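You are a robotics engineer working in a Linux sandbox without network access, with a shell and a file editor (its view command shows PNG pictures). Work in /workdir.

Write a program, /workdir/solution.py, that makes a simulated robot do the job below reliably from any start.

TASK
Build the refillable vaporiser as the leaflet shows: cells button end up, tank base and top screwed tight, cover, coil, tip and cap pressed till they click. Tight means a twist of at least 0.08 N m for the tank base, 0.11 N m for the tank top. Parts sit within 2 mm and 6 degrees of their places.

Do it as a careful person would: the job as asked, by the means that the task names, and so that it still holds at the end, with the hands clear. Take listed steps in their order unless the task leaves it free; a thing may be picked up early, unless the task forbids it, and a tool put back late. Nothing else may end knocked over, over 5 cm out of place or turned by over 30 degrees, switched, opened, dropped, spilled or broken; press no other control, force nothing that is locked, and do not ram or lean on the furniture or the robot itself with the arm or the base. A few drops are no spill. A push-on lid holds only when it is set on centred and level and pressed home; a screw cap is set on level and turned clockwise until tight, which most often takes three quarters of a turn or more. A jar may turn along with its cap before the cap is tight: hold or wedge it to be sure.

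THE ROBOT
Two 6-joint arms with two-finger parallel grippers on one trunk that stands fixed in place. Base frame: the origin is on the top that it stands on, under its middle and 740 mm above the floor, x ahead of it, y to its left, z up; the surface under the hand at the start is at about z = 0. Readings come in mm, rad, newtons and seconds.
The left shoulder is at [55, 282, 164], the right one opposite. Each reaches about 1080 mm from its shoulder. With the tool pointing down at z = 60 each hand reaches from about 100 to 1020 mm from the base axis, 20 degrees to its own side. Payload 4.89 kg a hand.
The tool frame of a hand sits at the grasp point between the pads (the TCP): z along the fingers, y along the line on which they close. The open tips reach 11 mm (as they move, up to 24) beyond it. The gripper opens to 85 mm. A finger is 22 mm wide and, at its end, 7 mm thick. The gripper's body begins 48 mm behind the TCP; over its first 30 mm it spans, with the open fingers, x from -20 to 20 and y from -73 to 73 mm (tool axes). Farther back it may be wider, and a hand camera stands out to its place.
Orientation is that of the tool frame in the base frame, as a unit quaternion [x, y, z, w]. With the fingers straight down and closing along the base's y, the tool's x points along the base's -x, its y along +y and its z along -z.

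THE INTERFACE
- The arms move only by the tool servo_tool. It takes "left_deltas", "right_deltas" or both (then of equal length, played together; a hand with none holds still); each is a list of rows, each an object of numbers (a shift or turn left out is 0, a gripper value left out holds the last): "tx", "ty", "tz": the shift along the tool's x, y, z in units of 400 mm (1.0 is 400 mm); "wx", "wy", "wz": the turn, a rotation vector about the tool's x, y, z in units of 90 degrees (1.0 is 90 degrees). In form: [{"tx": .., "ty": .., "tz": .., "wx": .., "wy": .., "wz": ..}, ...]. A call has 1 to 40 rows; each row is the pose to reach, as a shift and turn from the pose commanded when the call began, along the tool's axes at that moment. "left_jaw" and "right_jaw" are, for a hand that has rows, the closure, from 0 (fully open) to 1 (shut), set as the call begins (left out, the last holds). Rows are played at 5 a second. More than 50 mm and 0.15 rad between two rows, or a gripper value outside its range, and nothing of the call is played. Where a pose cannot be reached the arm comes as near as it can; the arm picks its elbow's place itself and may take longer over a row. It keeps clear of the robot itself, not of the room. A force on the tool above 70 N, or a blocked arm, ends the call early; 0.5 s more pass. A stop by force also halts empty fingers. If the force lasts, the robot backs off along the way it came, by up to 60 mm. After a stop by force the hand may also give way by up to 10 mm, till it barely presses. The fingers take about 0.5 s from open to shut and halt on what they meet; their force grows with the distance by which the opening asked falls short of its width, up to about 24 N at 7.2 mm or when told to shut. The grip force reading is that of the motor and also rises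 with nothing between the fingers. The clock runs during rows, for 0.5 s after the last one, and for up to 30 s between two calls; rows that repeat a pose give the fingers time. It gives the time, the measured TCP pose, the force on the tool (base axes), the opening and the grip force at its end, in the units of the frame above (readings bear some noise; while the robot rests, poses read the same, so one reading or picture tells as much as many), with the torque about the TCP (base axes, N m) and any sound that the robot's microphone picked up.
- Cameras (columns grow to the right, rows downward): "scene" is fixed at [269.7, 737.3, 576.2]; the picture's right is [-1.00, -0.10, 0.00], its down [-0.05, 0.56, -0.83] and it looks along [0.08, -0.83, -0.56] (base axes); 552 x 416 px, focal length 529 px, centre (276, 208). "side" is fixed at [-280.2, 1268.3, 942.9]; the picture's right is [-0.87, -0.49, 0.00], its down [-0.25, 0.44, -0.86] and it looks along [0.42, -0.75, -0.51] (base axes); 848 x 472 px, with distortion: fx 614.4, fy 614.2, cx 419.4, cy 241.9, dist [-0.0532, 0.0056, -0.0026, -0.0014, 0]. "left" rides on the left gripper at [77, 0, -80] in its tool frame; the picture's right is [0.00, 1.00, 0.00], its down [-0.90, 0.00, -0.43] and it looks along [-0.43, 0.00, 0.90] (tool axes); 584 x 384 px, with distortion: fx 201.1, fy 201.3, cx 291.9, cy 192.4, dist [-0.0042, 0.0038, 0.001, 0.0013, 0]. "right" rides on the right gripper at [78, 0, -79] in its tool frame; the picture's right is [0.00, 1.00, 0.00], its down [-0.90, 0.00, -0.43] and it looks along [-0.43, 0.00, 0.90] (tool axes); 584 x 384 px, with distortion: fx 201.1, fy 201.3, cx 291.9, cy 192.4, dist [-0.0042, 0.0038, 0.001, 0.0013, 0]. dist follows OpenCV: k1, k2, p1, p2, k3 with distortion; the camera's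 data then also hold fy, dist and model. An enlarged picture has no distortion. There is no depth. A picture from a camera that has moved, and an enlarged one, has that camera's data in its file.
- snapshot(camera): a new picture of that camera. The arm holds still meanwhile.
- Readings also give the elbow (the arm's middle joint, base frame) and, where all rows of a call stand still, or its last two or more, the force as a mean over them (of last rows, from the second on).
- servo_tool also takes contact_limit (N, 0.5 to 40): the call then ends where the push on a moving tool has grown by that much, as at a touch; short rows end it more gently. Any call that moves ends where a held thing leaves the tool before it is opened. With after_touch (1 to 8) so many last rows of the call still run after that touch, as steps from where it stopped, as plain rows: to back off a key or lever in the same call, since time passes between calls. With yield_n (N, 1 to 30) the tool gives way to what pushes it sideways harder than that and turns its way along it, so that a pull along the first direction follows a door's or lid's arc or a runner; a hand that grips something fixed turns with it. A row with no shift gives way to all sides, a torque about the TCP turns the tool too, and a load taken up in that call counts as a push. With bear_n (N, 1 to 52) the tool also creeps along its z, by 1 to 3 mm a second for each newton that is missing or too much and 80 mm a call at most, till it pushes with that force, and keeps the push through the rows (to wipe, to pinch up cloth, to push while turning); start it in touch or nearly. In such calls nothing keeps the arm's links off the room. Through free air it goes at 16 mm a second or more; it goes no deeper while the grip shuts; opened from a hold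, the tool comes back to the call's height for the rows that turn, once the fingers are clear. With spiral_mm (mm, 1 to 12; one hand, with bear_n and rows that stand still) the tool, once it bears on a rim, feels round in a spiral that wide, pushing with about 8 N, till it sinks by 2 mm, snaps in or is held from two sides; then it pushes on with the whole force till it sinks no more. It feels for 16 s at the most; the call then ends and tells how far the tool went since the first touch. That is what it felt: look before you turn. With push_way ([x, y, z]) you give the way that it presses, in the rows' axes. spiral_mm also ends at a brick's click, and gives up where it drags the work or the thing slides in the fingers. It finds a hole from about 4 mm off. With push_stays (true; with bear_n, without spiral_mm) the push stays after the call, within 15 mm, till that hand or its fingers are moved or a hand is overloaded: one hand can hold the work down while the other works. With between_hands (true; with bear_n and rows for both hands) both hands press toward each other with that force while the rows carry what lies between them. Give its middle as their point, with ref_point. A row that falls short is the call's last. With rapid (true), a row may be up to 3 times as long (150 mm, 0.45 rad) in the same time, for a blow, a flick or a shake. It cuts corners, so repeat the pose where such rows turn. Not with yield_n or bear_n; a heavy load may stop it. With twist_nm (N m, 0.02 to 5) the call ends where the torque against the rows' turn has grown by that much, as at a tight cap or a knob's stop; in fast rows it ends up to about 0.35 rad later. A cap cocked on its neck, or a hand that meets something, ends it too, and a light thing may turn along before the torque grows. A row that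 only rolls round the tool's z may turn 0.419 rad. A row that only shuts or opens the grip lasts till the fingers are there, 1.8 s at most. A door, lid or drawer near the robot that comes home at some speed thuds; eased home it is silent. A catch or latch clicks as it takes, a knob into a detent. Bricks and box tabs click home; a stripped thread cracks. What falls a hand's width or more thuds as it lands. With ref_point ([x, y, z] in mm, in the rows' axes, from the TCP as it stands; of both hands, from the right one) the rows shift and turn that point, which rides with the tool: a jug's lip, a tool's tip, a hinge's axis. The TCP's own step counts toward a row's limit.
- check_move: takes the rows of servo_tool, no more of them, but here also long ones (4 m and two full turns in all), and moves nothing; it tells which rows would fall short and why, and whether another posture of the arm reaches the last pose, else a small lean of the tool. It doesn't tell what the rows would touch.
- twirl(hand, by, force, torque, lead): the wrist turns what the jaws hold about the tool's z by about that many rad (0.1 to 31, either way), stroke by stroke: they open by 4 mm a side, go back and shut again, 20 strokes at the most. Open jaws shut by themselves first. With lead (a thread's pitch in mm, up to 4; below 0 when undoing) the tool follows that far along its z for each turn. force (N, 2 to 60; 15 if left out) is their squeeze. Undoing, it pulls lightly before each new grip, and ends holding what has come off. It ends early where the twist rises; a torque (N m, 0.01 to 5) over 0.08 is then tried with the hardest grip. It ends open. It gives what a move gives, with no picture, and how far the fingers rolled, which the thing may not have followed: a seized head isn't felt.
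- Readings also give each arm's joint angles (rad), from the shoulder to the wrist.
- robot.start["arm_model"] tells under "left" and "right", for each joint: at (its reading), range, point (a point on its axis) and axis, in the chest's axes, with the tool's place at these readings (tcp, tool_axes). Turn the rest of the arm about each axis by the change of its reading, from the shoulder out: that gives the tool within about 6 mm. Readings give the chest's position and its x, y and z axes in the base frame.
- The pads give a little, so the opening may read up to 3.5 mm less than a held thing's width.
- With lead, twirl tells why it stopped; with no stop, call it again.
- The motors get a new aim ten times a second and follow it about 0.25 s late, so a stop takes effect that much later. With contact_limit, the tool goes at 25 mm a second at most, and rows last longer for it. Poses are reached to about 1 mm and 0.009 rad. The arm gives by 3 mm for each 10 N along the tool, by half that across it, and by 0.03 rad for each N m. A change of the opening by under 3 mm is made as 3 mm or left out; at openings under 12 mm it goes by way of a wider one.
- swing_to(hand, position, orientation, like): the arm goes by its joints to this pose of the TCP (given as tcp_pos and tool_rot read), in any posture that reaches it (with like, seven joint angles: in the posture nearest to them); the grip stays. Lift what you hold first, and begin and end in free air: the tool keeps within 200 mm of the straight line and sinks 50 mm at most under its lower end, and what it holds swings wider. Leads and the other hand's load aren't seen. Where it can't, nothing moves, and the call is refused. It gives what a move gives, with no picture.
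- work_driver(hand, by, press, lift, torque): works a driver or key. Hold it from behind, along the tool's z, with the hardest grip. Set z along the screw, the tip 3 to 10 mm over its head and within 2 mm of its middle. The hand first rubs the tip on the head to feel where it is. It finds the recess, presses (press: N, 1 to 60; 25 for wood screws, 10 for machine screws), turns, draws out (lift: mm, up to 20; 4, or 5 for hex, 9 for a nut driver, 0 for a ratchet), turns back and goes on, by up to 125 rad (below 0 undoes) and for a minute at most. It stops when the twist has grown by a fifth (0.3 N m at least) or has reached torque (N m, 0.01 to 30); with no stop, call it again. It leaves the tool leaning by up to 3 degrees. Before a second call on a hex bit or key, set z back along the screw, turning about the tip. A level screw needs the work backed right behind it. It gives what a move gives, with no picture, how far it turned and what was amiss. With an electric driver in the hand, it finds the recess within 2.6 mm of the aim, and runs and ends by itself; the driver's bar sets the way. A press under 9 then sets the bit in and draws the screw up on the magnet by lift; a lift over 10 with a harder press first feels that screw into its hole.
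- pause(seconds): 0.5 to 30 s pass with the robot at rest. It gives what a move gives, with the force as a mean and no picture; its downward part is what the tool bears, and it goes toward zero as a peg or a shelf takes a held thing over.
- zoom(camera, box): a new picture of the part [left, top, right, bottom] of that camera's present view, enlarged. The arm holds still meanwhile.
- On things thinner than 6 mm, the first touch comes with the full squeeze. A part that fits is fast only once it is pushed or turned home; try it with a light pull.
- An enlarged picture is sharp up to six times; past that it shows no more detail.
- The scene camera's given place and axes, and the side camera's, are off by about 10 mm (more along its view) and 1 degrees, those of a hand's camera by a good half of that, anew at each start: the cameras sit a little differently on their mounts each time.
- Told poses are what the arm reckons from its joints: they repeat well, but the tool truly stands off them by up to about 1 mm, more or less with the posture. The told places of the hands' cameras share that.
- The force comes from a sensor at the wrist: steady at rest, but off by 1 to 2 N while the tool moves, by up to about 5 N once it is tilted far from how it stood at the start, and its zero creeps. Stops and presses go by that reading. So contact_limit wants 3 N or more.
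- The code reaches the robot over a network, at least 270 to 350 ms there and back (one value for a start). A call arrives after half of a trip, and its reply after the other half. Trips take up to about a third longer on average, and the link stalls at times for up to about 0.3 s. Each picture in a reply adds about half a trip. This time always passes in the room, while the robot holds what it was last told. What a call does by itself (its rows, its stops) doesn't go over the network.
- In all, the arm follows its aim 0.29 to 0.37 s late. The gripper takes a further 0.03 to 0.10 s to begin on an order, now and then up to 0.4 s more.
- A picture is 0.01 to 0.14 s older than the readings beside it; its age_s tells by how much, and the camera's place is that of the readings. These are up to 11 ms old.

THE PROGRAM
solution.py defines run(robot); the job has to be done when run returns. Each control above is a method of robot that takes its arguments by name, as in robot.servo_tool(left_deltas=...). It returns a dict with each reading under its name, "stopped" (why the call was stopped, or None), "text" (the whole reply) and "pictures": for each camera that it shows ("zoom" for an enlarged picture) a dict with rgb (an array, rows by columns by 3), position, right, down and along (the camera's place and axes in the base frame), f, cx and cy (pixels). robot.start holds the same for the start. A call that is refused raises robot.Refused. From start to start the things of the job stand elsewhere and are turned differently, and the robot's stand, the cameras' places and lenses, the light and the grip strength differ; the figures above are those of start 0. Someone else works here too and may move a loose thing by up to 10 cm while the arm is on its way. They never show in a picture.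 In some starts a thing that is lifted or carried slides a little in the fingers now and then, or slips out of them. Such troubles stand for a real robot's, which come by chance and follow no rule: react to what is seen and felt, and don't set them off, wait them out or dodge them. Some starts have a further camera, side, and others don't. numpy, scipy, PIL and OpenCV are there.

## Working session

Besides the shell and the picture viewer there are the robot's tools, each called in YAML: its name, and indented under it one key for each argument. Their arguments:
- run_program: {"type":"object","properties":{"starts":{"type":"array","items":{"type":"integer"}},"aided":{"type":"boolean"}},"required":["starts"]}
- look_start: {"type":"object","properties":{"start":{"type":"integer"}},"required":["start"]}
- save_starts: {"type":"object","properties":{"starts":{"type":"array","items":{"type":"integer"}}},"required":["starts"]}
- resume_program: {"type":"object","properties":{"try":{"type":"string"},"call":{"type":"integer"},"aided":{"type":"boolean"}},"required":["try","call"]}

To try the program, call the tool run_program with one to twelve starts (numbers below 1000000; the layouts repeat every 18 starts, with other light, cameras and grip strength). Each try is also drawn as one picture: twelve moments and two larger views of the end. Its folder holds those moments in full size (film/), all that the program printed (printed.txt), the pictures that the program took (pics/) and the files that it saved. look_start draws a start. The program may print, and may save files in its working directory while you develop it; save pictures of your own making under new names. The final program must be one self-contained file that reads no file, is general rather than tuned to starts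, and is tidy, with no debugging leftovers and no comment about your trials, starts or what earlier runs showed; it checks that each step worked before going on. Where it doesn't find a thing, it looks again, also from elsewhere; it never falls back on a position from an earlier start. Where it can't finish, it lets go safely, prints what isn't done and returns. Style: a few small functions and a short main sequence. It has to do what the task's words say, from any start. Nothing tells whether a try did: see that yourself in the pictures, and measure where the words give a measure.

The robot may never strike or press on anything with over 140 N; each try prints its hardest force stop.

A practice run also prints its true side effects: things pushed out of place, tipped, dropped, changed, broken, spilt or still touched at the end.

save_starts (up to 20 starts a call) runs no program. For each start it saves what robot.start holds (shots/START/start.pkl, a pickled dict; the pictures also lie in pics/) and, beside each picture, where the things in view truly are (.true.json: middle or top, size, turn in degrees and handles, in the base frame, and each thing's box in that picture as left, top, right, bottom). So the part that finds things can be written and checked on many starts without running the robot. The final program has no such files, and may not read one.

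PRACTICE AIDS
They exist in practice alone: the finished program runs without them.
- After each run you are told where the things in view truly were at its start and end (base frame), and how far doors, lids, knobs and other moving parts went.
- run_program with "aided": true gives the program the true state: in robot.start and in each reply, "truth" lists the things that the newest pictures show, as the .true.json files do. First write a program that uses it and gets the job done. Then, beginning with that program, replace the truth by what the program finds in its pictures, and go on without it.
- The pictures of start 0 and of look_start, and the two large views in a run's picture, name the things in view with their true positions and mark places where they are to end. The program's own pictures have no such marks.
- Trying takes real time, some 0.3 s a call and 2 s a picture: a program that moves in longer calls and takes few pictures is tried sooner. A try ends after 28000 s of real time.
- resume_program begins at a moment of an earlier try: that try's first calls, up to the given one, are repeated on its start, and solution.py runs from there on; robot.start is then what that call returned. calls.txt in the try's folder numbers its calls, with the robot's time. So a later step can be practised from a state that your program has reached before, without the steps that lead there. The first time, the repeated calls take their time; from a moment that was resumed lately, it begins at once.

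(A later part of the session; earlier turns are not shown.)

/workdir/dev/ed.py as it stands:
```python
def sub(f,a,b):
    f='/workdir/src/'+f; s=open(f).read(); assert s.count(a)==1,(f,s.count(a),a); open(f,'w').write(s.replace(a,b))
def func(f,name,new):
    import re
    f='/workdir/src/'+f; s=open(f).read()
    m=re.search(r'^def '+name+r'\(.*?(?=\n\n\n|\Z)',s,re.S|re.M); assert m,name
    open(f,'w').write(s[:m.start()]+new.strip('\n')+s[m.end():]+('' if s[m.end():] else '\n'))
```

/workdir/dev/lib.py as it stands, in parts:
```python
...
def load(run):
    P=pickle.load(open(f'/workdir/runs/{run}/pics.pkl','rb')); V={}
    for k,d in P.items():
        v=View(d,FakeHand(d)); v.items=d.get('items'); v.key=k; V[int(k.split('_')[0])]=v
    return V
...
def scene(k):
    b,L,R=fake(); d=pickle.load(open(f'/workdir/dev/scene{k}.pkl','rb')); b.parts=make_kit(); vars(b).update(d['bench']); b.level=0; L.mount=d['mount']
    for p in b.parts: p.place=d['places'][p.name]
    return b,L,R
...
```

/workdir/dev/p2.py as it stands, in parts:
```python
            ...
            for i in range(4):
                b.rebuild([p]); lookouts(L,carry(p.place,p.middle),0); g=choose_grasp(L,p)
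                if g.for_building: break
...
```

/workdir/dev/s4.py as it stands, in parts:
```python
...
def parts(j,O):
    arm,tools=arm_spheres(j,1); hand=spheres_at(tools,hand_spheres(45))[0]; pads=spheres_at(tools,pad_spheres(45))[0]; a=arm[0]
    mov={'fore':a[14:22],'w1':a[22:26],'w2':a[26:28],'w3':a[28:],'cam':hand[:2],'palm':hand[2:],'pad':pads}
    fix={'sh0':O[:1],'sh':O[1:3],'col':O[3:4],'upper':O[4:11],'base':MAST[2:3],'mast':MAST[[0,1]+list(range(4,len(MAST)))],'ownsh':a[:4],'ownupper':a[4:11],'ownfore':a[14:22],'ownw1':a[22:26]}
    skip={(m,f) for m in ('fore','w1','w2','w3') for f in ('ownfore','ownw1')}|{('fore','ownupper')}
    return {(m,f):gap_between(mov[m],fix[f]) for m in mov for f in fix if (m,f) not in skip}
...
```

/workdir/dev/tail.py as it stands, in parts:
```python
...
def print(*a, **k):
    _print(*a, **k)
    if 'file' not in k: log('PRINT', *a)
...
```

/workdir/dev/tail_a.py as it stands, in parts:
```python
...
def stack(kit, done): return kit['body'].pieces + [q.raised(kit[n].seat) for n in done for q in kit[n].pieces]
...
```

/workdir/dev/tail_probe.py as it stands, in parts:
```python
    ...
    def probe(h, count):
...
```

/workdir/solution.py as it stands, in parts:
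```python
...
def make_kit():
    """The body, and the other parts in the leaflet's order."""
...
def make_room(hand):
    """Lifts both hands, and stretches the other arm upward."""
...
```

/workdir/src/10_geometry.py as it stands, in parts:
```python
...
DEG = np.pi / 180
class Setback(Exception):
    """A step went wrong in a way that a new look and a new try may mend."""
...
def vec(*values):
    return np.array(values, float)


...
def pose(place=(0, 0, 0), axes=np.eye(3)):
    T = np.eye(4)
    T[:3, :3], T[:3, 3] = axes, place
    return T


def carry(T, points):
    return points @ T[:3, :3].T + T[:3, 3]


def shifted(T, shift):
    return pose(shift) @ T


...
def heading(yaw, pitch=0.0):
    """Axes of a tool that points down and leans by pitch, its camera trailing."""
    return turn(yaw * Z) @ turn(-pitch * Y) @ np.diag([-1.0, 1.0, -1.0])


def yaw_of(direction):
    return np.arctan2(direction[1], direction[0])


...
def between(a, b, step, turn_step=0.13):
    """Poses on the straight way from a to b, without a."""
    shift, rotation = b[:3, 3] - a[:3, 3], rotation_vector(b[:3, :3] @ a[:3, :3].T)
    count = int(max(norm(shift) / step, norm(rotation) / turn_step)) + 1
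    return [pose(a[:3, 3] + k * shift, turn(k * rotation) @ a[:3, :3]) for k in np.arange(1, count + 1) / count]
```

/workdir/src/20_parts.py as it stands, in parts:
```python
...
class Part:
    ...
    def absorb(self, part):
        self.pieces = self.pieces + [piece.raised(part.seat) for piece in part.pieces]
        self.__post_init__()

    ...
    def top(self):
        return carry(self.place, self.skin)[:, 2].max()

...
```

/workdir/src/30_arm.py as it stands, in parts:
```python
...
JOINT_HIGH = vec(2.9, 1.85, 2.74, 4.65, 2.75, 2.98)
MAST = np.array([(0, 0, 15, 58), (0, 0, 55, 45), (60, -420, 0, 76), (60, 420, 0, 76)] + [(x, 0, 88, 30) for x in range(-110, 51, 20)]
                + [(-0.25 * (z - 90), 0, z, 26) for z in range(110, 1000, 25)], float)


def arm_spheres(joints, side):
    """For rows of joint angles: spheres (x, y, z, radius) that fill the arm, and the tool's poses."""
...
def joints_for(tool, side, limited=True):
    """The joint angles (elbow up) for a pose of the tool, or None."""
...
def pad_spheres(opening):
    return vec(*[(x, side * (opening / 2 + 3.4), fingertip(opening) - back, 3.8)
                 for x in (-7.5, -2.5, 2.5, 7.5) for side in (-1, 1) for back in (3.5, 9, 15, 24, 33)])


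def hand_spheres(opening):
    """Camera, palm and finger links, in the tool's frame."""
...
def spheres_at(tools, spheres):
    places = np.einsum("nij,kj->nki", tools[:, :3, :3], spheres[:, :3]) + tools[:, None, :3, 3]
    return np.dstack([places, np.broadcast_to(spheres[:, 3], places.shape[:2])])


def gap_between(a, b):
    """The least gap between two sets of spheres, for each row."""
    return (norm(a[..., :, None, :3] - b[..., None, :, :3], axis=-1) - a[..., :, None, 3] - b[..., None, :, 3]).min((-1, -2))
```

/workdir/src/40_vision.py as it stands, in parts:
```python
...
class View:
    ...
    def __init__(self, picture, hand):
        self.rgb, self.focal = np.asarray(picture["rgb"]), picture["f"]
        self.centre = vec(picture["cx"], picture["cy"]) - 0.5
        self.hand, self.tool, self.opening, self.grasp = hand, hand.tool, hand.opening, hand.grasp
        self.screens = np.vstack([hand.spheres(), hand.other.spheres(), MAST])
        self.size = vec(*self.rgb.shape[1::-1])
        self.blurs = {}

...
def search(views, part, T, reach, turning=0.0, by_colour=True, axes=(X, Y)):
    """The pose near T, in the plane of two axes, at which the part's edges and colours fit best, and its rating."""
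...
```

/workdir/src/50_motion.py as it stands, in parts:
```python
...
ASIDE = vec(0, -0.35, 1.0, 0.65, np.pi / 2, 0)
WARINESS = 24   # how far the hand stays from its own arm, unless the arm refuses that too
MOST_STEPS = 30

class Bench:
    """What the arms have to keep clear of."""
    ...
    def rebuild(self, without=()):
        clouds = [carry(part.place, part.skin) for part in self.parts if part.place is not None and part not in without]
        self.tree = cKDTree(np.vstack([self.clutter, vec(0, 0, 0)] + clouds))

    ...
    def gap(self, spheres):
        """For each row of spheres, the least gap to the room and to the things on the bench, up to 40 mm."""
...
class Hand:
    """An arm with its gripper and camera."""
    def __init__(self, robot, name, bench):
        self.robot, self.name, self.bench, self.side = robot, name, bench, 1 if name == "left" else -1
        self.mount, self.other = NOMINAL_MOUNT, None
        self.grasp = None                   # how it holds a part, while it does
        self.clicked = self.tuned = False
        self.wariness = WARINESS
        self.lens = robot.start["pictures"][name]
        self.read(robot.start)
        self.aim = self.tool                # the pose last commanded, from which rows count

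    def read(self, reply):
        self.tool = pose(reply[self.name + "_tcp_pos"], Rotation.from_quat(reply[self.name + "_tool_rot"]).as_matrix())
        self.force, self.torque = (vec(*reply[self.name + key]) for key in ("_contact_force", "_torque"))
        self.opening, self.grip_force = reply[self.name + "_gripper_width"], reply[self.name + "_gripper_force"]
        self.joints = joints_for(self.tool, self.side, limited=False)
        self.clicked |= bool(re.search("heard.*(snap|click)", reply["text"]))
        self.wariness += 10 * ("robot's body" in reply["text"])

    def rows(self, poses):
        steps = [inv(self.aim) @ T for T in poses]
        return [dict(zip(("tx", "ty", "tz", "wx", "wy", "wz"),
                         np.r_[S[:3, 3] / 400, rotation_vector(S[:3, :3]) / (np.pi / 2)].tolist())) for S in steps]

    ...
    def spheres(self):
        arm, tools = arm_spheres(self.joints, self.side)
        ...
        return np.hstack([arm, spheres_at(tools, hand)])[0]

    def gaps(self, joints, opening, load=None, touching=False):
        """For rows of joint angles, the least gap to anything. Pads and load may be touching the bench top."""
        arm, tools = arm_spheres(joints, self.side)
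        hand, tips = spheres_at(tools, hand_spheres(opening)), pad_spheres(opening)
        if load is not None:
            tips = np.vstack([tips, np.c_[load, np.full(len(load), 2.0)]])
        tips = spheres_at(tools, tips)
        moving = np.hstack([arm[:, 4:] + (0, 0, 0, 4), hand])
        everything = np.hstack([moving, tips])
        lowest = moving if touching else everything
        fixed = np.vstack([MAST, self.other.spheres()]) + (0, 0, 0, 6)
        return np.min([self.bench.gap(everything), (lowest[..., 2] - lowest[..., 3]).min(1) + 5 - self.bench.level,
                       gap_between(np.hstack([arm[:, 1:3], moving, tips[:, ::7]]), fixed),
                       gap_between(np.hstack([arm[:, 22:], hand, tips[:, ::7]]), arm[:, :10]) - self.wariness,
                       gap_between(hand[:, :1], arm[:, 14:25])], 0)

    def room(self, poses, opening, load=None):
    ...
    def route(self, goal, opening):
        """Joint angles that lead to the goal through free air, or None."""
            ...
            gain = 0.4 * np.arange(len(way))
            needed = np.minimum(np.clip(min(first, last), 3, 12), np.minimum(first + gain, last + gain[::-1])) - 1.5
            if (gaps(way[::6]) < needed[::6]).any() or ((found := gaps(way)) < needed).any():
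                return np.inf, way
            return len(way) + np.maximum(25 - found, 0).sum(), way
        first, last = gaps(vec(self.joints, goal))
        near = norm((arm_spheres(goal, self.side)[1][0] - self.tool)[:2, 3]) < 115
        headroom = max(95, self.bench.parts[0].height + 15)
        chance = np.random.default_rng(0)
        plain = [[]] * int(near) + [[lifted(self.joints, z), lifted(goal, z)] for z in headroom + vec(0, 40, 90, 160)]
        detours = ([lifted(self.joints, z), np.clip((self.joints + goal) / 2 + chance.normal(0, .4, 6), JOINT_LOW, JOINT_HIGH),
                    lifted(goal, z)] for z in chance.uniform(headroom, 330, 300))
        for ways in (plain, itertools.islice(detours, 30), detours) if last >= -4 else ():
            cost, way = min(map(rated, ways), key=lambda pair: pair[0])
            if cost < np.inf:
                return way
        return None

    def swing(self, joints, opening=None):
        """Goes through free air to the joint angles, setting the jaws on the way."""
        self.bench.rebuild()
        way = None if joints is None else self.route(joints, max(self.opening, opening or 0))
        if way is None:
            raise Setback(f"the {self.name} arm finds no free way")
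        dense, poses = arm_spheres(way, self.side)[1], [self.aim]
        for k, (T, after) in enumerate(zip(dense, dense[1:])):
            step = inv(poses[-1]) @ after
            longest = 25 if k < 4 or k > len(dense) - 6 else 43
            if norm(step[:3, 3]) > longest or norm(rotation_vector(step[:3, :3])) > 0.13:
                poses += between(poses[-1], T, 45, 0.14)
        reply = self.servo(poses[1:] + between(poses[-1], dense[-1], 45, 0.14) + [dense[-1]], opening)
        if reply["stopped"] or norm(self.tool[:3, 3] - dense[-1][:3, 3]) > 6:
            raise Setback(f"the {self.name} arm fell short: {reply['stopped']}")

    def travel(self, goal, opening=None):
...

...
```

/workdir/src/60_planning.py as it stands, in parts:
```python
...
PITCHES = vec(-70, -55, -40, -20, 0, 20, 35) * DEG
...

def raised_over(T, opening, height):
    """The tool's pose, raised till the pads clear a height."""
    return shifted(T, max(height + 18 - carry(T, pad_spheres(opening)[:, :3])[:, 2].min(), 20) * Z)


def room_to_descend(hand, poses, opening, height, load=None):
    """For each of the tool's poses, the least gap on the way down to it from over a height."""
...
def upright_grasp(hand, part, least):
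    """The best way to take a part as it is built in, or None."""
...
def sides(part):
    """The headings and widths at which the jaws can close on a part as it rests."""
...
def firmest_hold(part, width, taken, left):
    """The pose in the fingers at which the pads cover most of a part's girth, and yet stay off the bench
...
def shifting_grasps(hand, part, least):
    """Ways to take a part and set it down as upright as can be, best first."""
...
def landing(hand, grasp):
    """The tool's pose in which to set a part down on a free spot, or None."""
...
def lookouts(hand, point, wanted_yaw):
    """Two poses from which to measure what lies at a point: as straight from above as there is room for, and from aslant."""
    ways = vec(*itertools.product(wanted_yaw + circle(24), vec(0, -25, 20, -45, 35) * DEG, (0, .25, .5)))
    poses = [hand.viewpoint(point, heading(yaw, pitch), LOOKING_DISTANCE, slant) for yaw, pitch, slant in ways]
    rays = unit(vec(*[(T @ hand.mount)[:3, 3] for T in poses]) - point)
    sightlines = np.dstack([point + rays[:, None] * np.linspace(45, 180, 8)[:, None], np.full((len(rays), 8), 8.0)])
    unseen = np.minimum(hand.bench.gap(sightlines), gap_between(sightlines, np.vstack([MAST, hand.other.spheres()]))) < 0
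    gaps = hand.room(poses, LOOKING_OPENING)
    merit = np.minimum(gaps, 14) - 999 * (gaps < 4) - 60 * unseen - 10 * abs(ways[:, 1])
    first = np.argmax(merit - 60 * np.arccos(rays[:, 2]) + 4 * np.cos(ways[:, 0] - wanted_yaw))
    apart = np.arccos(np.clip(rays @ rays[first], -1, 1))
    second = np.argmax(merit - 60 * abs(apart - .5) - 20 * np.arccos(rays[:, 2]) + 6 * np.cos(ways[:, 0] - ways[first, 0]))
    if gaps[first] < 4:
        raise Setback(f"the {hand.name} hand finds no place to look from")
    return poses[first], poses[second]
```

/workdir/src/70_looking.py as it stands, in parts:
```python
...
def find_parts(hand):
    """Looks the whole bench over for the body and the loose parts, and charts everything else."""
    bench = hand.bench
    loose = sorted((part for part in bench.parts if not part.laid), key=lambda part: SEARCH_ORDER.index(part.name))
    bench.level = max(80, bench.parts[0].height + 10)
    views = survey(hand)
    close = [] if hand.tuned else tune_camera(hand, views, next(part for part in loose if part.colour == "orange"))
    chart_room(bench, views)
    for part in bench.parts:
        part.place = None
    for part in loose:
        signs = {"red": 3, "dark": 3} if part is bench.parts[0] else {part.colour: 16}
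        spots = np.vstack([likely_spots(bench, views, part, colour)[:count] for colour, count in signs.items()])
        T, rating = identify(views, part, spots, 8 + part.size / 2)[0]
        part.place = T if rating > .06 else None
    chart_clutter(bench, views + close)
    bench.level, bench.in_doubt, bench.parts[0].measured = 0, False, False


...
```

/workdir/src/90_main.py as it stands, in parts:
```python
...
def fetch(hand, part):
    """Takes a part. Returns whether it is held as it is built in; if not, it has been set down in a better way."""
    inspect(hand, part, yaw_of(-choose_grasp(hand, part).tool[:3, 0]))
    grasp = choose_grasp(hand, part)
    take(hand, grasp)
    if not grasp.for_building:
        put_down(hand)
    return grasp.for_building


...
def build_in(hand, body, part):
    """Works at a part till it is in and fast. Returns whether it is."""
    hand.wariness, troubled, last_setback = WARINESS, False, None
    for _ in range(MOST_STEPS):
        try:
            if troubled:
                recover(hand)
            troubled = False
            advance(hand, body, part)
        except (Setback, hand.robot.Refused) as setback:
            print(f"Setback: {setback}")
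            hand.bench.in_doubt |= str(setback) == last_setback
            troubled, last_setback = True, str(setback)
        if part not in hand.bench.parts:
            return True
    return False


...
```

```bash
cd /workdir && cat > /tmp/e.py <<'EOF'
exec(open('/workdir/dev/ed.py').read())
sub('30_arm.py','''MAST = np.array([(0, 0, 15, 58), (0, 0, 55, 45), (60, -420, 0, 76), (60, 420, 0, 76)] + [(x, 0, 88, 30) for x in range(-110, 51, 20)]
                + [(-0.25 * (z - 90), 0, z, 26) for z in range(110, 1000, 25)], float)
''','''POLE = vec(*[(-0.25 * (z - 90), 0, z, 26) for z in range(110, 1000, 25)])        # spheres: x, y, z, radius
STAND = vec((0, 0, 15, 58), (0, 0, 55, 45), (60, -420, 0, 76), (60, 420, 0, 76), *POLE,
            *[(x, 0, 88, 30) for x in range(-110, 51, 20)])
GUARDED = vec((60, -420, 25, 104), (60, 420, 25, 104))       # where the robot doesn't let a hand's body go
''')
sub('40_vision.py','hand.other.spheres(), MAST]','hand.other.spheres(), STAND]')
sub('60_planning.py','np.vstack([MAST, hand','np.vstack([STAND, hand')
sub('50_motion.py','''WARINESS = 24   # how far the hand stays from its own arm, unless the arm refuses that too
''','')
sub('50_motion.py','''        self.wariness = WARINESS
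''','''        self.wariness = 0                   # further room that it leaves to the robot, once a move was cut short for that
        self.bumps = 0
''')
sub('50_motion.py','''self.wariness += 10 * ("robot's body" in reply["text"])''','''self.wariness += 6 * ("would meet" in reply["text"])''')
sub('90_main.py','= WARINESS, False','= 0, False')
sub('50_motion.py','''        fixed = np.vstack([MAST, self.other.spheres()]) + (0, 0, 0, 6)
        return np.min([self.bench.gap(everything), (lowest[..., 2] - lowest[..., 3]).min(1) + 5 - self.bench.level,
                       gap_between(np.hstack([arm[:, 1:3], moving, tips[:, ::7]]), fixed),
                       gap_between(np.hstack([arm[:, 22:], hand, tips[:, ::7]]), arm[:, :10]) - self.wariness,
                       gap_between(hand[:, :1], arm[:, 14:25])], 0)
''','''        others = np.vstack([STAND + (0, 0, 0, 6), self.other.spheres() + (0, 0, 0, 20)])
        to_robot = np.min([gap_between(np.hstack([arm[:, 1:3], moving, tips[:, ::7]]), others),
                           gap_between(np.hstack([arm[:, 22:], hand, tips[:, ::7]]), arm[:, :10]) - 24,
                           gap_between(arm[:, 4:11], POLE) - 36, gap_between(hand, GUARDED),
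                           gap_between(hand[:, :1], arm[:, 14:25])], 0)
        to_top = (lowest[..., 2] - lowest[..., 3]).min(1) + 5 - self.bench.level
        return np.min([self.bench.gap(everything), to_top, to_robot - self.wariness], 0)
''')
sub('50_motion.py','''        chance = np.random.default_rng(0)
''','''        chance = np.random.default_rng(self.bumps)
''')
sub('50_motion.py','''        for ways in (plain, itertools.islice(detours, 30), detours) if last >= -4 else ():''','''        for ways in (plain, itertools.islice(detours, 30), detours)[self.bumps > 0:] if last >= -4 else ():''')
sub('50_motion.py','''        if reply["stopped"] or norm(self.tool[:3, 3] - dense[-1][:3, 3]) > 6:
            raise Setback(f"the {self.name} arm fell short: {reply['stopped']}")
''','''        self.bumps = self.bumps + 1 if "force" in str(reply["stopped"]) else 0
        if reply["stopped"] or norm(self.tool[:3, 3] - dense[-1][:3, 3]) > 6:
            raise Setback(f"the {self.name} arm fell short: {reply['stopped'] or 'it keeps clear of the robot'}")

    def may_go(self, first, last, opening):
        """Whether there is a free way to the first pose, and the robot lets the arm take it and go straight on to the last."""
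        if (way := self.route(joints_for(first, self.side), opening)) is None:
            return False
        poses = [*arm_spheres(way[::-(len(way) // 30 + 1)][::-1], self.side)[1], *between(first, last, 15)]
        return "short" not in self.robot.check_move(**{self.name + "_deltas": self.rows(poses[-40:])})["text"]
''')
func('60_planning.py','raised_over','''
def raised_over(T, opening, height):
    """The tool's pose, drawn back and raised till the pads clear a height."""
    T = shifted(T, -40 * T[:3, 2] * (1, 1, 0))
    return shifted(T, max(height + 18 - carry(T, pad_spheres(opening)[:, :3])[:, 2].min(), 20) * Z)
''')
func('60_planning.py','choose_grasp','''
def choose_grasp(hand, part, checked=True):
    """The way to take a part: for building it in if there is room, else for shifting it first."""
    def within_reach(grasp):
        hand.bench.rebuild()
        verdict = not checked or hand.may_go(raised_over(grasp.tool, grasp.opening, part.top()), grasp.tool, grasp.opening)
        hand.bench.rebuild([part])
        return verdict
    hand.bench.rebuild([part])
    for least in (4, 1, -3):
        if part is not hand.bench.parts[0] and (grasp := upright_grasp(hand, part, least)) and within_reach(grasp):
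            return grasp
        for grasp in shifting_grasps(hand, part, least)[:12]:
            if within_reach(grasp) and landing(hand, grasp) is not None:
                return grasp
    part.place = None
    raise Setback(f"there is no way to take the {part.name}")
''')
sub('90_main.py','yaw_of(-choose_grasp(hand, part).tool','yaw_of(-choose_grasp(hand, part, checked=False).tool')
EOF
python3 /tmp/e.py; sed -i 's/g=choose_grasp(L,p)/g=choose_grasp(L,p,False)/; s/w=r.route(PARKED,85); out.append(.park %s.%(None if w is None else len(w)))/pass/' dev/p2.py; (python3 dev/p2.py 0 1 2 3 4 5 6 7 8 > /tmp/a.txt & python3 dev/p2.py 9 10 11 12 13 14 15 16 17 > /tmp/b.txt; wait); cat /tmp/a.txt /tmp/b.txt
```

```text
0 9 roll -1.4 4.2 | coil [220, -120] -55>35 | roll -1.4 4.2 | tip [200, 80] 35>-55
1 10 roll -1.5 4.2 | coil [220, 120] 20>-70 | roll -1.5 4.2 | tip [240, 71] -0>0 | tip [240, 60] -55>35
2 12 roll -1.6 4.0 | coil [220, -60] 35>-55 | top [220, -60] 35>35 | roll -1.6 4.0 | tip [220, -60] 20>-70
3 12 roll -1.5 4.1 | coil [270, 90] 0>0 | coil [260, 100] 20>-70 | roll -1.5 4.1 | tip [260, 100] 20>-70 | cap [260, 100] 20>20
4 13 cover [180, 80] -0>0 | roll -1.6 4.0 | coil [200, 0] 20>-70 | tube [200, 120] -20>-20 | roll -1.6 4.0 | tip [200, 100] 20>-70
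5 10 roll -0.2 1.8 | coil [400, 180] 35>-55 | top [220, -20] 20>20 | roll 0.0 2.6 | tip [220, 0] 20>-70
6 9 body [500, -260] -0>0 | roll -1.5 4.2 | coil [200, 20] 20>-70 | roll -1.5 4.2 | tip [240, 20] 20>-70
7 12 roll -1.5 4.2 | FAIL there is no way to take the coil | roll -1.5 4.2 | tip [220, -120] 20>-70 | cap [300, -80] -20>-20
8 14 roll -1.6 4.1 | coil [300, 26] 0>0 | coil [220, 20] 20>-70 | tube [300, 40] -20>-20 | roll -1.6 4.1 | tip [140, -200] 20>-70
9 18 cell [443, 303] 20>20 | cell [420, 260] -55>35 | cover [200, 40] 20>20 | roll -1.5 4.1 | coil [200, 40] 35>-55 | roll -1.5 4.1 | tip [290, 56] -0>0 | tip [240, 80] 20>-70
10 13 roll -1.3 4.3 | coil [320, 74] -0>0 | coil [320, 60] -55>35 | roll -1.6 4.1 | tip [300, 71] 0>0 | tip [240, 80] 20>-70
11 13 base [340, -35] 35>-55 | base [340, -20] -55>35 | roll -1.7 4.0 | coil [340, -7] -0>0 | coil [340, -20] -55>35 | roll -1.7 4.0 | tip [320, -20] 20>-70
12 17 roll -1.6 4.1 | coil [400, 260] -55>35 | roll -1.6 4.1 | tip [180, 120] 35>-55 | cap [180, 120] -20>-20
13 16 base [400, 280] 20>20 | roll -1.5 4.2 | coil [392, 285] -0>0 | coil [200, -20] 20>-70 | tube [400, 280] 20>20 | roll -1.5 4.2 | tip [292, 12] 0>0 | tip [240, 20] 20>-70
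14 13 body [420, 260] -0>0 | roll -0.6 4.3 | coil [180, 80] 35>-55 | tube [180, 80] -20>-20 | roll -1.2 4.0 | tip [249, 40] -0>0 | tip [260, 40] 35>-55
15 11 roll -1.6 4.0 | coil [140, -180] 20>-70 | roll -1.6 4.0 | tip [430, 196] 0>0 | tip [140, -180] 20>-70
16 18 cover [420, 300] 20>20 | roll -1.6 4.1 | coil [145, -128] -40>-40 | coil [140, -140] 35>-55 | tube [400, 260] -20>-20 | roll -1.6 4.1 | tip [380, 240] 35>-55 | cap [180, -80] 20>20
17 10 roll -1.5 4.1 | coil [440, 240] 35>-55 | roll -1.5 4.1 | tip [180, -80] -70>20
```

```bash
cd /workdir && cat > dev/p5.py <<'EOF'
exec(open('/workdir/dev/lib.py').read())
b,L,R=scene(7); body=b.parts[0]
for p in list(b.parts[1:]):
    if p.name=='coil': break
    body.absorb(p); b.parts.remove(p)
b.rebuild([p]); print(p.place, b.back_wall,b.right_wall)
def terms(T,opening):
    j=joints_for(T,1)
    if j is None: return 'unreach '+str(joints_for(T,1,False))
    arm,tools=arm_spheres(j,1); hand=spheres_at(tools,hand_spheres(opening)); tips=spheres_at(tools,pad_spheres(opening)); moving=np.hstack([arm[:,4:]+(0,0,0,4),hand])
    n=np.hstack([arm[:, 1:3], moving, tips[:, ::7]])
    return {k:round(v[0]) for k,v in dict(room=b.gap(np.hstack([moving,tips])),stand=gap_between(n,STAND)-6,other=gap_between(n,R.spheres())-20,pole=gap_between(arm[:,4:11],POLE)-36,guard=gap_between(hand,GUARDED),top=(moving[...,2]-moving[...,3]).min(1)+5).items()}
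for (yaw,width),pitch in itertools.product(sides(p),PITCHES):
    h=firmest_hold(p,width,heading(yaw,pitch),heading(yaw,pitch))
    if h is None: continue
    T=p.place@inv(h); print(round(yaw/DEG),width,round(pitch/DEG),T[:3,3].round(),terms(T,width+12),terms(raised_over(T,width+12,12),width+12))
EOF
python3 dev/p5.py
```

```text
[[   0.      0.5     0.87  139.35]
 [  -0.      0.87   -0.5  -371.11]
 [  -1.      0.      0.      6.  ]
 [   0.      0.      0.      1.  ]] 684.0 -684.0
60 27.0 -70 [ 159. -364.   20.] {'room': -30, 'stand': 2, 'other': 12, 'pole': 65, 'guard': -12, 'top': -37} {'room': 4, 'stand': 30, 'other': 36, 'pole': 85, 'guard': 26, 'top': -10}
60 27.0 -55 [ 158. -366.   24.] {'room': 27, 'stand': 0, 'other': 12, 'pole': 67, 'guard': -15, 'top': 19} {'room': 40, 'stand': 30, 'other': 31, 'pole': 86, 'guard': 19, 'top': 42}
60 27.0 -40 [ 156. -370.   27.] {'room': 40, 'stand': -3, 'other': -14, 'pole': 60, 'guard': -19, 'top': 21} {'room': 40, 'stand': 26, 'other': 8, 'pole': 76, 'guard': 8, 'top': 44}
60 27.0 -20 [ 153. -374.   28.] {'room': 40, 'stand': -4, 'other': -45, 'pole': 44, 'guard': -23, 'top': 22} {'room': 40, 'stand': 14, 'other': -40, 'pole': 55, 'guard': -7, 'top': 45}
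60 27.0 0 [ 151. -378.   26.] {'room': 40, 'stand': -3, 'other': -45, 'pole': 13, 'guard': -32, 'top': 21} {'room': 40, 'stand': 2, 'other': -57, 'pole': 17, 'guard': -24, 'top': 45}
60 27.0 20 [ 149. -382.   28.] {'room': 40, 'stand': -32, 'other': -73, 'pole': -35, 'guard': -47, 'top': 22} {'room': 40, 'stand': -38, 'other': -68, 'pole': -43, 'guard': -43, 'top': 45}
60 27.0 35 [ 147. -385.   27.] unreach [1.41 1.44 0.   0.94 1.94 2.55] unreach [1.42 1.42 0.   0.91 1.94 2.56]
240 27.0 -70 [ 143. -392.   20.] unreach [ 1.47  1.54  0.    0.39  2.15 -0.24] unreach [ 1.49  1.52  0.    0.36  2.13 -0.23]
240 27.0 -55 [ 144. -390.   24.] unreach [ 1.45  1.49  0.    0.64  2.09 -0.41] unreach [ 1.47  1.47  0.    0.61  2.07 -0.39]
240 27.0 -40 [ 146. -386.   27.] unreach [ 1.42  1.45  0.    0.87  1.98 -0.55] unreach [ 1.44  1.43  0.    0.84  1.98 -0.54]
240 27.0 -20 [ 149. -382.   28.] {'room': 40, 'stand': -32, 'other': -73, 'pole': -35, 'guard': -45, 'top': 22} {'room': 40, 'stand': -38, 'other': -68, 'pole': -43, 'guard': -43, 'top': 45}
240 27.0 0 [ 151. -378.   26.] {'room': 40, 'stand': -3, 'other': -34, 'pole': 13, 'guard': -32, 'top': 21} {'room': 40, 'stand': 2, 'other': -30, 'pole': 17, 'guard': -24, 'top': 45}
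240 27.0 20 [ 153. -374.   28.] {'room': 40, 'stand': -4, 'other': -1, 'pole': 44, 'guard': -23, 'top': 22} {'room': 40, 'stand': 14, 'other': 10, 'pole': 55, 'guard': -7, 'top': 45}
240 27.0 35 [ 155. -370.   27.] {'room': 34, 'stand': -3, 'other': 10, 'pole': 57, 'guard': -20, 'top': 21} {'room': 35, 'stand': 24, 'other': 21, 'pole': 72, 'guard': 5, 'top': 44}
-30 12.0 -70 [ 163. -385.   19.] unreach [1.12 1.54 0.   0.38 1.02 0.23] unreach [1.09 1.51 0.   0.35 1.04 0.22]
-30 12.0 -55 [ 165. -386.   22.] unreach [1.13 1.49 0.   0.62 1.08 0.38] unreach [1.11 1.46 0.   0.59 1.1  0.37]
-30 12.0 -40 [ 157. -381.   25.] unreach [1.17 1.45 0.   0.85 1.18 0.52] unreach [1.15 1.42 0.   0.82 1.19 0.5 ]
-30 12.0 -20 [ 157. -381.   27.] {'room': 40, 'stand': 0, 'other': -32, 'pole': 6, 'guard': -27, 'top': 20} {'room': 40, 'stand': 18, 'other': -31, 'pole': 7, 'guard': -12, 'top': 45}
-30 12.0 0 [ 151. -378.   26.] {'room': 40, 'stand': -4, 'other': -35, 'pole': 13, 'guard': -37, 'top': 20} {'room': 40, 'stand': 5, 'other': -37, 'pole': 17, 'guard': -27, 'top': 45}
-30 12.0 20 [ 145. -375.   27.] {'room': 40, 'stand': -13, 'other': -59, 'pole': 16, 'guard': -51, 'top': 20} {'room': 40, 'stand': -4, 'other': -64, 'pole': 27, 'guard': -41, 'top': 45}
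-30 12.0 35 [ 139. -371.   25.] {'room': 40, 'stand': -23, 'other': -73, 'pole': 11, 'guard': -63, 'top': 18} {'room': 40, 'stand': -10, 'other': -59, 'pole': 26, 'guard': -49, 'top': 44}
150 12.0 -70 [ 142. -372.   18.] {'room': 21, 'stand': -67, 'other': -56, 'pole': -40, 'guard': -87, 'top': -43} {'room': 40, 'stand': -43, 'other': -46, 'pole': -19, 'guard': -59, 'top': -15}
150 12.0 -55 [ 137. -370.   22.] {'room': 40, 'stand': -36, 'other': -68, 'pole': -14, 'guard': -76, 'top': 16} {'room': 40, 'stand': -15, 'other': -52, 'pole': 6, 'guard': -54, 'top': 42}
150 12.0 -40 [ 145. -375.   25.] {'room': 40, 'stand': -23, 'other': -74, 'pole': 4, 'guard': -65, 'top': 18} {'room': 40, 'stand': -10, 'other': -61, 'pole': 21, 'guard': -50, 'top': 44}
150 12.0 -20 [ 145. -375.   27.] {'room': 40, 'stand': -13, 'other': -59, 'pole': 16, 'guard': -51, 'top': 20} {'room': 40, 'stand': -4, 'other': -64, 'pole': 27, 'guard': -41, 'top': 45}
150 12.0 0 [ 151. -378.   26.] {'room': 40, 'stand': -4, 'other': -35, 'pole': 13, 'guard': -37, 'top': 20} {'room': 40, 'stand': 5, 'other': -37, 'pole': 17, 'guard': -27, 'top': 45}
150 12.0 20 [ 157. -381.   27.] {'room': 40, 'stand': 0, 'other': -11, 'pole': 6, 'guard': -27, 'top': 20} {'room': 40, 'stand': 18, 'other': 2, 'pole': 7, 'guard': -12, 'top': 45}
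150 12.0 35 [ 163. -385.   25.] unreach [ 1.17  1.33  0.22  1.04  1.22 -2.59] unreach [ 1.16  1.41  0.    0.89  1.22 -2.6 ]
```

```bash
cd /workdir && cat > dev/s8.py <<'EOF'
exec(open('/workdir/dev/lib.py').read())
out=pickle.load(open('/workdir/runs/029_start7/probe.pkl','rb'))
D=[]
for h,poses,t in out:
    m=re.search(r'\(row (\d+): ([^;]*)',t); k=int(m.group(1))-1 if m else 40
    if 11<=k<40 and 'body' in m.group(2): D.append((poses[k-11]+poses[k-10])/2)
n1=len(D)
out,oj=pickle.load(open('/workdir/runs/027_start3/probe.pkl','rb'))
for w,t in out:
    m=re.search(r'\(row (\d+): ([^;]*)',t)
    if m and 'body' in m.group(2):
        k=int(m.group(1))-1; arm,T=arm_spheres((w[k]+w[k-1])/2,1)
        if gap_between(arm[:,4:11],POLE)>40: D.append(T[0])
D+=[pose((168.3,-376.5,84.7),heading(55*DEG,-55*DEG)),pose((160.4,-378.1,96.5),heading(-213*DEG,20*DEG))]
T=vec(*D)
# hand as box(es) sampled; base as cylinder/box
def hand_pts(p):
    g=vec(*itertools.product(np.linspace(-1,1,5),np.linspace(-1,1,9),np.linspace(0,1,8)))
    return g*vec(p[0],p[1],p[2]-p[3])+vec(0,0,p[3])
def sd(P,p,kind):
    d=P[...,:2]-(60,-420)
    if kind=='cyl': q=np.stack([norm(d,axis=-1)-p[0],abs(P[...,2]-p[1])-p[2]],-1)
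    elif kind=='caps': return norm(np.concatenate([d,(P[...,2]-np.clip(P[...,2],p[1]-p[2],p[1]+p[2]))[...,None]],-1),axis=-1)-p[0]
    else: q=np.concatenate([abs(d)-p[0],(abs(P[...,2]-p[1])-p[2])[...,None]],-1)
    return norm(np.maximum(q,0),axis=-1)+np.minimum(q.max(-1),0)
for kind in('cyl','caps','box'):
  best=None
  for s in range(6):
    rng=np.random.default_rng(s)
    def f(x):
        c=vec((0,0,x[0]),(0,0,x[1]),(0,0,x[2]),(80,0,-90),(0,0,-150)); P=np.einsum('nij,kj->nki',T[:,:3,:3],c)+T[:,None,:3,3]
        return (sd(P,x[8:],kind)-x[3:8]).min(1)
    x0=vec(0,-50,-100,25,50,50,30,50,76,50,30)+rng.normal(0,8,11)
    r=least_squares(f,x0,loss='cauchy',f_scale=3)
    if best is None or r.cost<best.cost: best=r
  g=f(best.x); print(kind,round(best.cost),best.x.round(),np.percentile(g,[0,5,10,25,50,75,90,95,100]),g[-2:])
EOF
python3 dev/s8.py
```

```text
cyl 1824 [  61.   -1. -195.  -64.  -59.   44.   -9. -174.  216.   40.   74.] [-56.25 -14.25  -7.52  -3.47   0.34   3.94   8.47  11.17  89.2 ] [-0.04 -8.35]
caps 3118 [  -11.   -17.   -85.    31.   395.   417.   383.    58.  -258.  3718. -3652.] [-43.54 -20.55 -14.95  -7.26   0.35   9.07  17.76  28.55  71.48] [ -6.05 -16.22]
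box 1168 [   39.     2. 31267.   716.   715. -4315.   722.  -760.   145.    19.  -711.] [ -4.93  -3.88  -3.26  -1.93   0.2    2.59   7.39  22.41 135.66] [38.34 35.95]
```

```bash
cd /workdir && sed -i '/^for kind in/,$d' dev/s8.py && cat >> dev/s8.py <<'EOF'
def sdb(P,p):
    q=np.concatenate([abs(P[...,:2]-(60,-420))-p[0],(P[...,2]-p[1])[...,None]],-1); return norm(np.maximum(q,0),axis=-1)+np.minimum(q.max(-1),0)
for a in (50,60,75):
  best=None
  for s in range(12):
    rng=np.random.default_rng(s)
    def parts(x):
        c=vec((0,0,x[0]),(0,0,x[1]),(0,0,x[2]),(80,0,-90)); P=np.einsum('nij,kj->nki',T[:,:3,:3],c)+T[:,None,:3,3]
        return sdb(P,(a,x[7]))-x[3:7]
    f=lambda x: parts(x).min(1)
    x0=vec(0,-50,-110,25,50,60,40,90)+rng.normal(0,10,8)
    r=least_squares(f,x0,loss='cauchy',f_scale=3)
    if best is None or r.cost<best.cost: best=r
  g=f(best.x); print(a,round(best.cost),best.x.round(),np.percentile(g,[0,5,10,25,50,75,90,95,100]),g[-2:],np.bincount(parts(best.x).argmin(1)))
  for k in np.argsort(-abs(g))[:6]: print('  ',k<n1,round(g[k]),T[k][:3,3].round(),T[k][:3,2].round(2),T[k][:3,0].round(2))
EOF
python3 dev/s8.py
```

```text
50 3210 [  65.  -38. -165.   -4.   84.  135.   80.   76.] [-43.97 -23.35 -18.83  -8.38   0.1    8.51  18.85  27.8   96.14] [ 0.69 -0.23] [ 17 250  18  38]
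   False 96 [ 191. -350.  196.] [-0.18  0.29 -0.94] [ 0.51 -0.79 -0.34]
   True 50 [ 231. -402.   19.] [-0.34  0.57 -0.75] [0.81 0.58 0.07]
   True 49 [ 230. -349.   30.] [-0.34  0.26 -0.91] [0.12 0.97 0.23]
   True 45 [ 220. -329.   29.] [-0.37  0.21 -0.9 ] [ 0.62  0.78 -0.07]
   True 44 [ 228. -414.   25.] [-0.27  0.06 -0.96] [-0.26  0.96  0.13]
   True -44 [ 172. -414.   14.] [-0.01 -0.9  -0.43] [-0.64 -0.32  0.7 ]
60 3276 [  20. -123.  -39.   26.   93.   72.   69.   81.] [-43.33 -25.32 -20.    -9.69   0.01   8.35  19.65  28.96  92.37] [-0.09  1.01] [ 47  18 216  42]
   False 92 [ 191. -350.  196.] [-0.18  0.29 -0.94] [ 0.51 -0.79 -0.34]
   True 52 [ 231. -402.   19.] [-0.34  0.57 -0.75] [0.81 0.58 0.07]
   True 50 [ 230. -349.   30.] [-0.34  0.26 -0.91] [0.12 0.97 0.23]
   True 46 [ 228. -414.   25.] [-0.27  0.06 -0.96] [-0.26  0.96  0.13]
   True 44 [ 220. -329.   29.] [-0.37  0.21 -0.9 ] [ 0.62  0.78 -0.07]
   True 44 [ 227. -377.   22.] [-0.35  0.8  -0.49] [-0.47  0.31  0.83]
75 3319 [  86.  -32. -316.  -40.   49.  249.   54.   89.] [-47.8  -25.58 -18.72  -8.63   0.11   9.33  19.97  27.66  92.61] [2.06 3.  ] [ 22 208  37  56]
   False 93 [ 191. -350.  196.] [-0.18  0.29 -0.94] [ 0.51 -0.79 -0.34]
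   True 55 [ 230. -349.   30.] [-0.34  0.26 -0.91] [0.12 0.97 0.23]
   True 49 [ 220. -329.   29.] [-0.37  0.21 -0.9 ] [ 0.62  0.78 -0.07]
   False -48 [ 174. -290.   48.] [ 0.76 -0.2  -0.61] [ 0.62 -0.05  0.79]
   True 47 [ 228. -414.   25.] [-0.27  0.06 -0.96] [-0.26  0.96  0.13]
   True -43 [ 141. -377.   13.] [ 0.01 -0.95 -0.32] [-0.41 -0.3   0.86]
```

```bash
cd /workdir && cat > /tmp/e.py <<'EOF'
exec(open('/workdir/dev/ed.py').read())
sub('30_arm.py','''GUARDED = vec((60, -420, 25, 104), (60, 420, 25, 104))       # where the robot doesn't let a hand's body go
''','')
sub('50_motion.py','''                           gap_between(arm[:, 4:11], POLE) - 36, gap_between(hand, GUARDED),
                           gap_between(hand[:, :1], arm[:, 14:25])], 0)''','''                           gap_between(arm[:, 4:11], POLE) - 36, gap_between(hand[:, :1], arm[:, 14:25])], 0)''')
EOF
python3 /tmp/e.py; python3 dev/p2.py 7
cat > dev/tail_probe.py <<'EOF'

def run(robot):
    body, *parts = make_kit()
    bench = Bench([body, *parts])
    hand, other = Hand(robot, "left", bench), Hand(robot, "right", bench)
    hand.other, other.other = other, hand
    make_room(hand)
    hand.travel(pose((300, -250, 200), heading(1.0)), 39)
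    bench.level = 0; bench.board_edge[:] = 600
    for yaw, pitch in ((56, -55), (56, -62), (56,-48), (236, 35), (146, 20), (40, -55), (30, -55)):
        for back, z in ((0, 0), (3, 0), (0, -2), (6, 0)):
            R = heading(yaw * DEG, pitch * DEG)
            T = pose(vec(151, -380, 6 + z) - R @ vec(-6 if pitch < 0 else 4, 0, 22 + back), R)
            above = raised_over(T, 39, 12); bench.rebuild()
            way = hand.route(joints_for(above, 1), 39)
            if way is None: print(yaw, pitch, 'no way'); continue
            poses = [*arm_spheres(way[::-(len(way) // 20 + 1)][::-1], 1)[1], *between(above, T, 3)]
            print(yaw, pitch, back, T[:3, 3].round(), len(poses), robot.check_move(left_deltas=hand.rows(poses[-40:]))["text"][26:130])
EOF
cat src/*.py dev/tail_probe.py > solution.py
```

```text
7 16 roll -1.5 4.2 | coil [332, -85] -55>-55 | coil [180, -100] 20>-70 | roll -1.5 4.2 | tip [220, -120] 20>-70 | cap [300, -80] -20>-20
```

run_program:
  starts: [7]
  aided: true

```text
start 7: the program ran to its end; ended at 30 s after 29 calls; force stops 0; side effects: none; picture: runs/030_start7/film.png
truly, at the start (base frame, mm): vaporiser body middle [160.0, 22.0, 38.0], turned 24.0 degrees; battery cell middle [388.0, 10.0, 33.0], turned -75.0 degrees; battery cell middle [214.0, 96.0, 33.0], turned 111.0 degrees; air ring middle [284.0, -229.0, 17.0], turned -90.0 degrees; seal ring middle [284.0, -281.0, 16.0], turned -90.0 degrees; tank tube middle [269.0, 62.0, 13.0], turned -67.0 degrees; cell cover middle [346.0, -57.0, 8.0], turned 32.0 degrees; tank base middle [254.0, -2.0, 15.0], turned -172.0 degrees; heating coil middle [151.0, -380.0, 6.0], turned 56.0 degrees; tank top middle [236.0, -152.0, 12.0], turned -179.0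 degrees; drip tip middle [166.0, -191.0, 8.0], turned -119.0 degrees; dust cap middle [270.0, -456.0, 7.0], turned 73.0 degrees; leaflet middle [555.0, -7.0, 133.0], turned -83.0 degrees; dosing plunger middle [334.0, 256.0, 63.0], turned -90.0 degrees; dosing plunger middle [334.0, 300.0, 63.0], turned -90.0 degrees; dosing plunger middle [334.0, 344.0, 63.0], turned -90.0 degrees
truly, at the end (base frame, mm): vaporiser body middle [160.0, 22.0, 38.0], turned 24.0 degrees; battery cell middle [388.0, 10.0, 33.0], turned -75.0 degrees; battery cell middle [214.0, 96.0, 33.0], turned 111.0 degrees; air ring middle [284.0, -229.0, 17.0], turned -90.0 degrees; seal ring middle [284.0, -281.0, 16.0], turned -90.0 degrees; tank tube middle [269.0, 62.0, 13.0], turned -67.0 degrees; cell cover middle [346.0, -57.0, 8.0], turned 32.0 degrees; tank base middle [254.0, -2.0, 15.0], turned -172.0 degrees; heating coil middle [151.0, -380.0, 6.0], turned 56.0 degrees; tank top middle [236.0, -152.0, 12.0], turned -179.0 degrees; drip tip middle [166.0, -191.0, 8.0], turned -119.0 degrees; dust cap middle [270.0, -456.0, 7.0], turned 73.0 degrees; leaflet middle [555.0, -7.0, 133.0], turned -83.0 degrees
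59. -368.   24.] 31 : row 23, 24, 25, 26, 27, 28, 29, 30, 31 (row 23: the arm would meet the robot's body; short by 5.0 mm a
56 -55 3 [ 161. -366.   25.] 31 : row 24, 25, 26, 27, 28, 29, 30, 31 (row 24: the arm would meet the robot's body; short by 5.0 mm and 0
56 -55 0 [ 159. -368.   22.] 31 : row 23, 24, 25, 26, 27, 28, 29, 30, 31 (row 23: the arm would meet the robot's body; short by 6.0 mm a
56 -55 6 [ 162. -364.   27.] 30 : row 24, 25, 26, 27, 28, 29, 30 (row 24: the arm would meet the robot's body; short by 4.0 mm and 0.0 r
56 -62 0 [ 160. -366.   22.] 34 : row 27, 28, 29, 30, 31, 32, 33, 34 (row 27: the arm would meet the robot's body; short by 6.0 mm and 0
56 -62 3 [ 162. -364.   23.] 33 : row 27, 28, 29, 30, 31, 32, 33 (row 27: the arm would meet the robot's body; short by 4.0 mm and 0.0 r
56 -62 0 [ 160. -366.   20.] 34 : row 27, 28 (row 27: the arm would meet the robot's body; short by 6.0 mm and 0.0 rad; another posture 
56 -62 6 [ 163. -362.   24.] 34 : row 29, 30 (row 29: the arm would meet the robot's body; short by 3.0 mm and 0.0 rad; another posture 
56 -48 0 [ 158. -370.   25.] 29 : row 20, 21, 22, 23, 24, 25, 26, 27, 28, 29 (row 20: the arm would meet the robot's body; short by 5.0 
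56 -48 3 [ 159. -368.   27.] 28 : row 20, 21, 22, 23, 24, 25, 26, 27, 28 (row 20: the arm would meet the robot's body; short by 5.0 mm a
56 -48 0 [ 158. -370.   23.] 30 : row 20, 21, 22, 23, 24, 25, 26, 27, 28, 29, 30 (row 20: the arm would meet the robot's body; short by 
56 -48 6 [ 160. -366.   29.] 27 : row 20, 21, 22, 23, 24, 25, 26, 27 (row 20: the arm would meet the robot's body; short by 3.0 mm and 0
236 35 0 [ 156. -372.   26.] 31 : row 19, 20, 21, 22, 23, 24, 25, 26, 27, 28, 29, 30, 31 (row 19: the arm would meet the other arm; shor
236 35 3 [ 157. -371.   29.] 30 : row 19, 20, 21, 22, 23, 24, 25, 26, 27, 28, 29, 30 (row 19: the arm would meet the other arm; short by
236 35 0 [ 156. -372.   24.] 31 : row 19, 20, 21, 22, 23, 24, 25, 26, 27, 28, 29, 30, 31 (row 19: the arm would meet the other arm; shor
236 35 6 [ 158. -369.   31.] 30 : row 19, 20, 21, 22, 23, 24, 25, 26, 27, 28, 29, 30 (row 19: the arm would meet the other arm; short by
146 20 no way
146 20 no way
146 20 no way
146 20 no way
40 -55 0 [ 162. -371.   24.] 29 
40 -55 3 [ 164. -369.   25.] 29 
40 -55 0 [ 162. -371.   22.] 29 
40 -55 6 [ 166. -367.   27.] 28 
30 -55 0 [ 164. -373.   24.] 29 
30 -55 3 [ 166. -371.   25.] 29 
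30 -55 0 [ 164. -373.   22.] 29 
30 -55 6 [ 168. -370.   27.] 28
```

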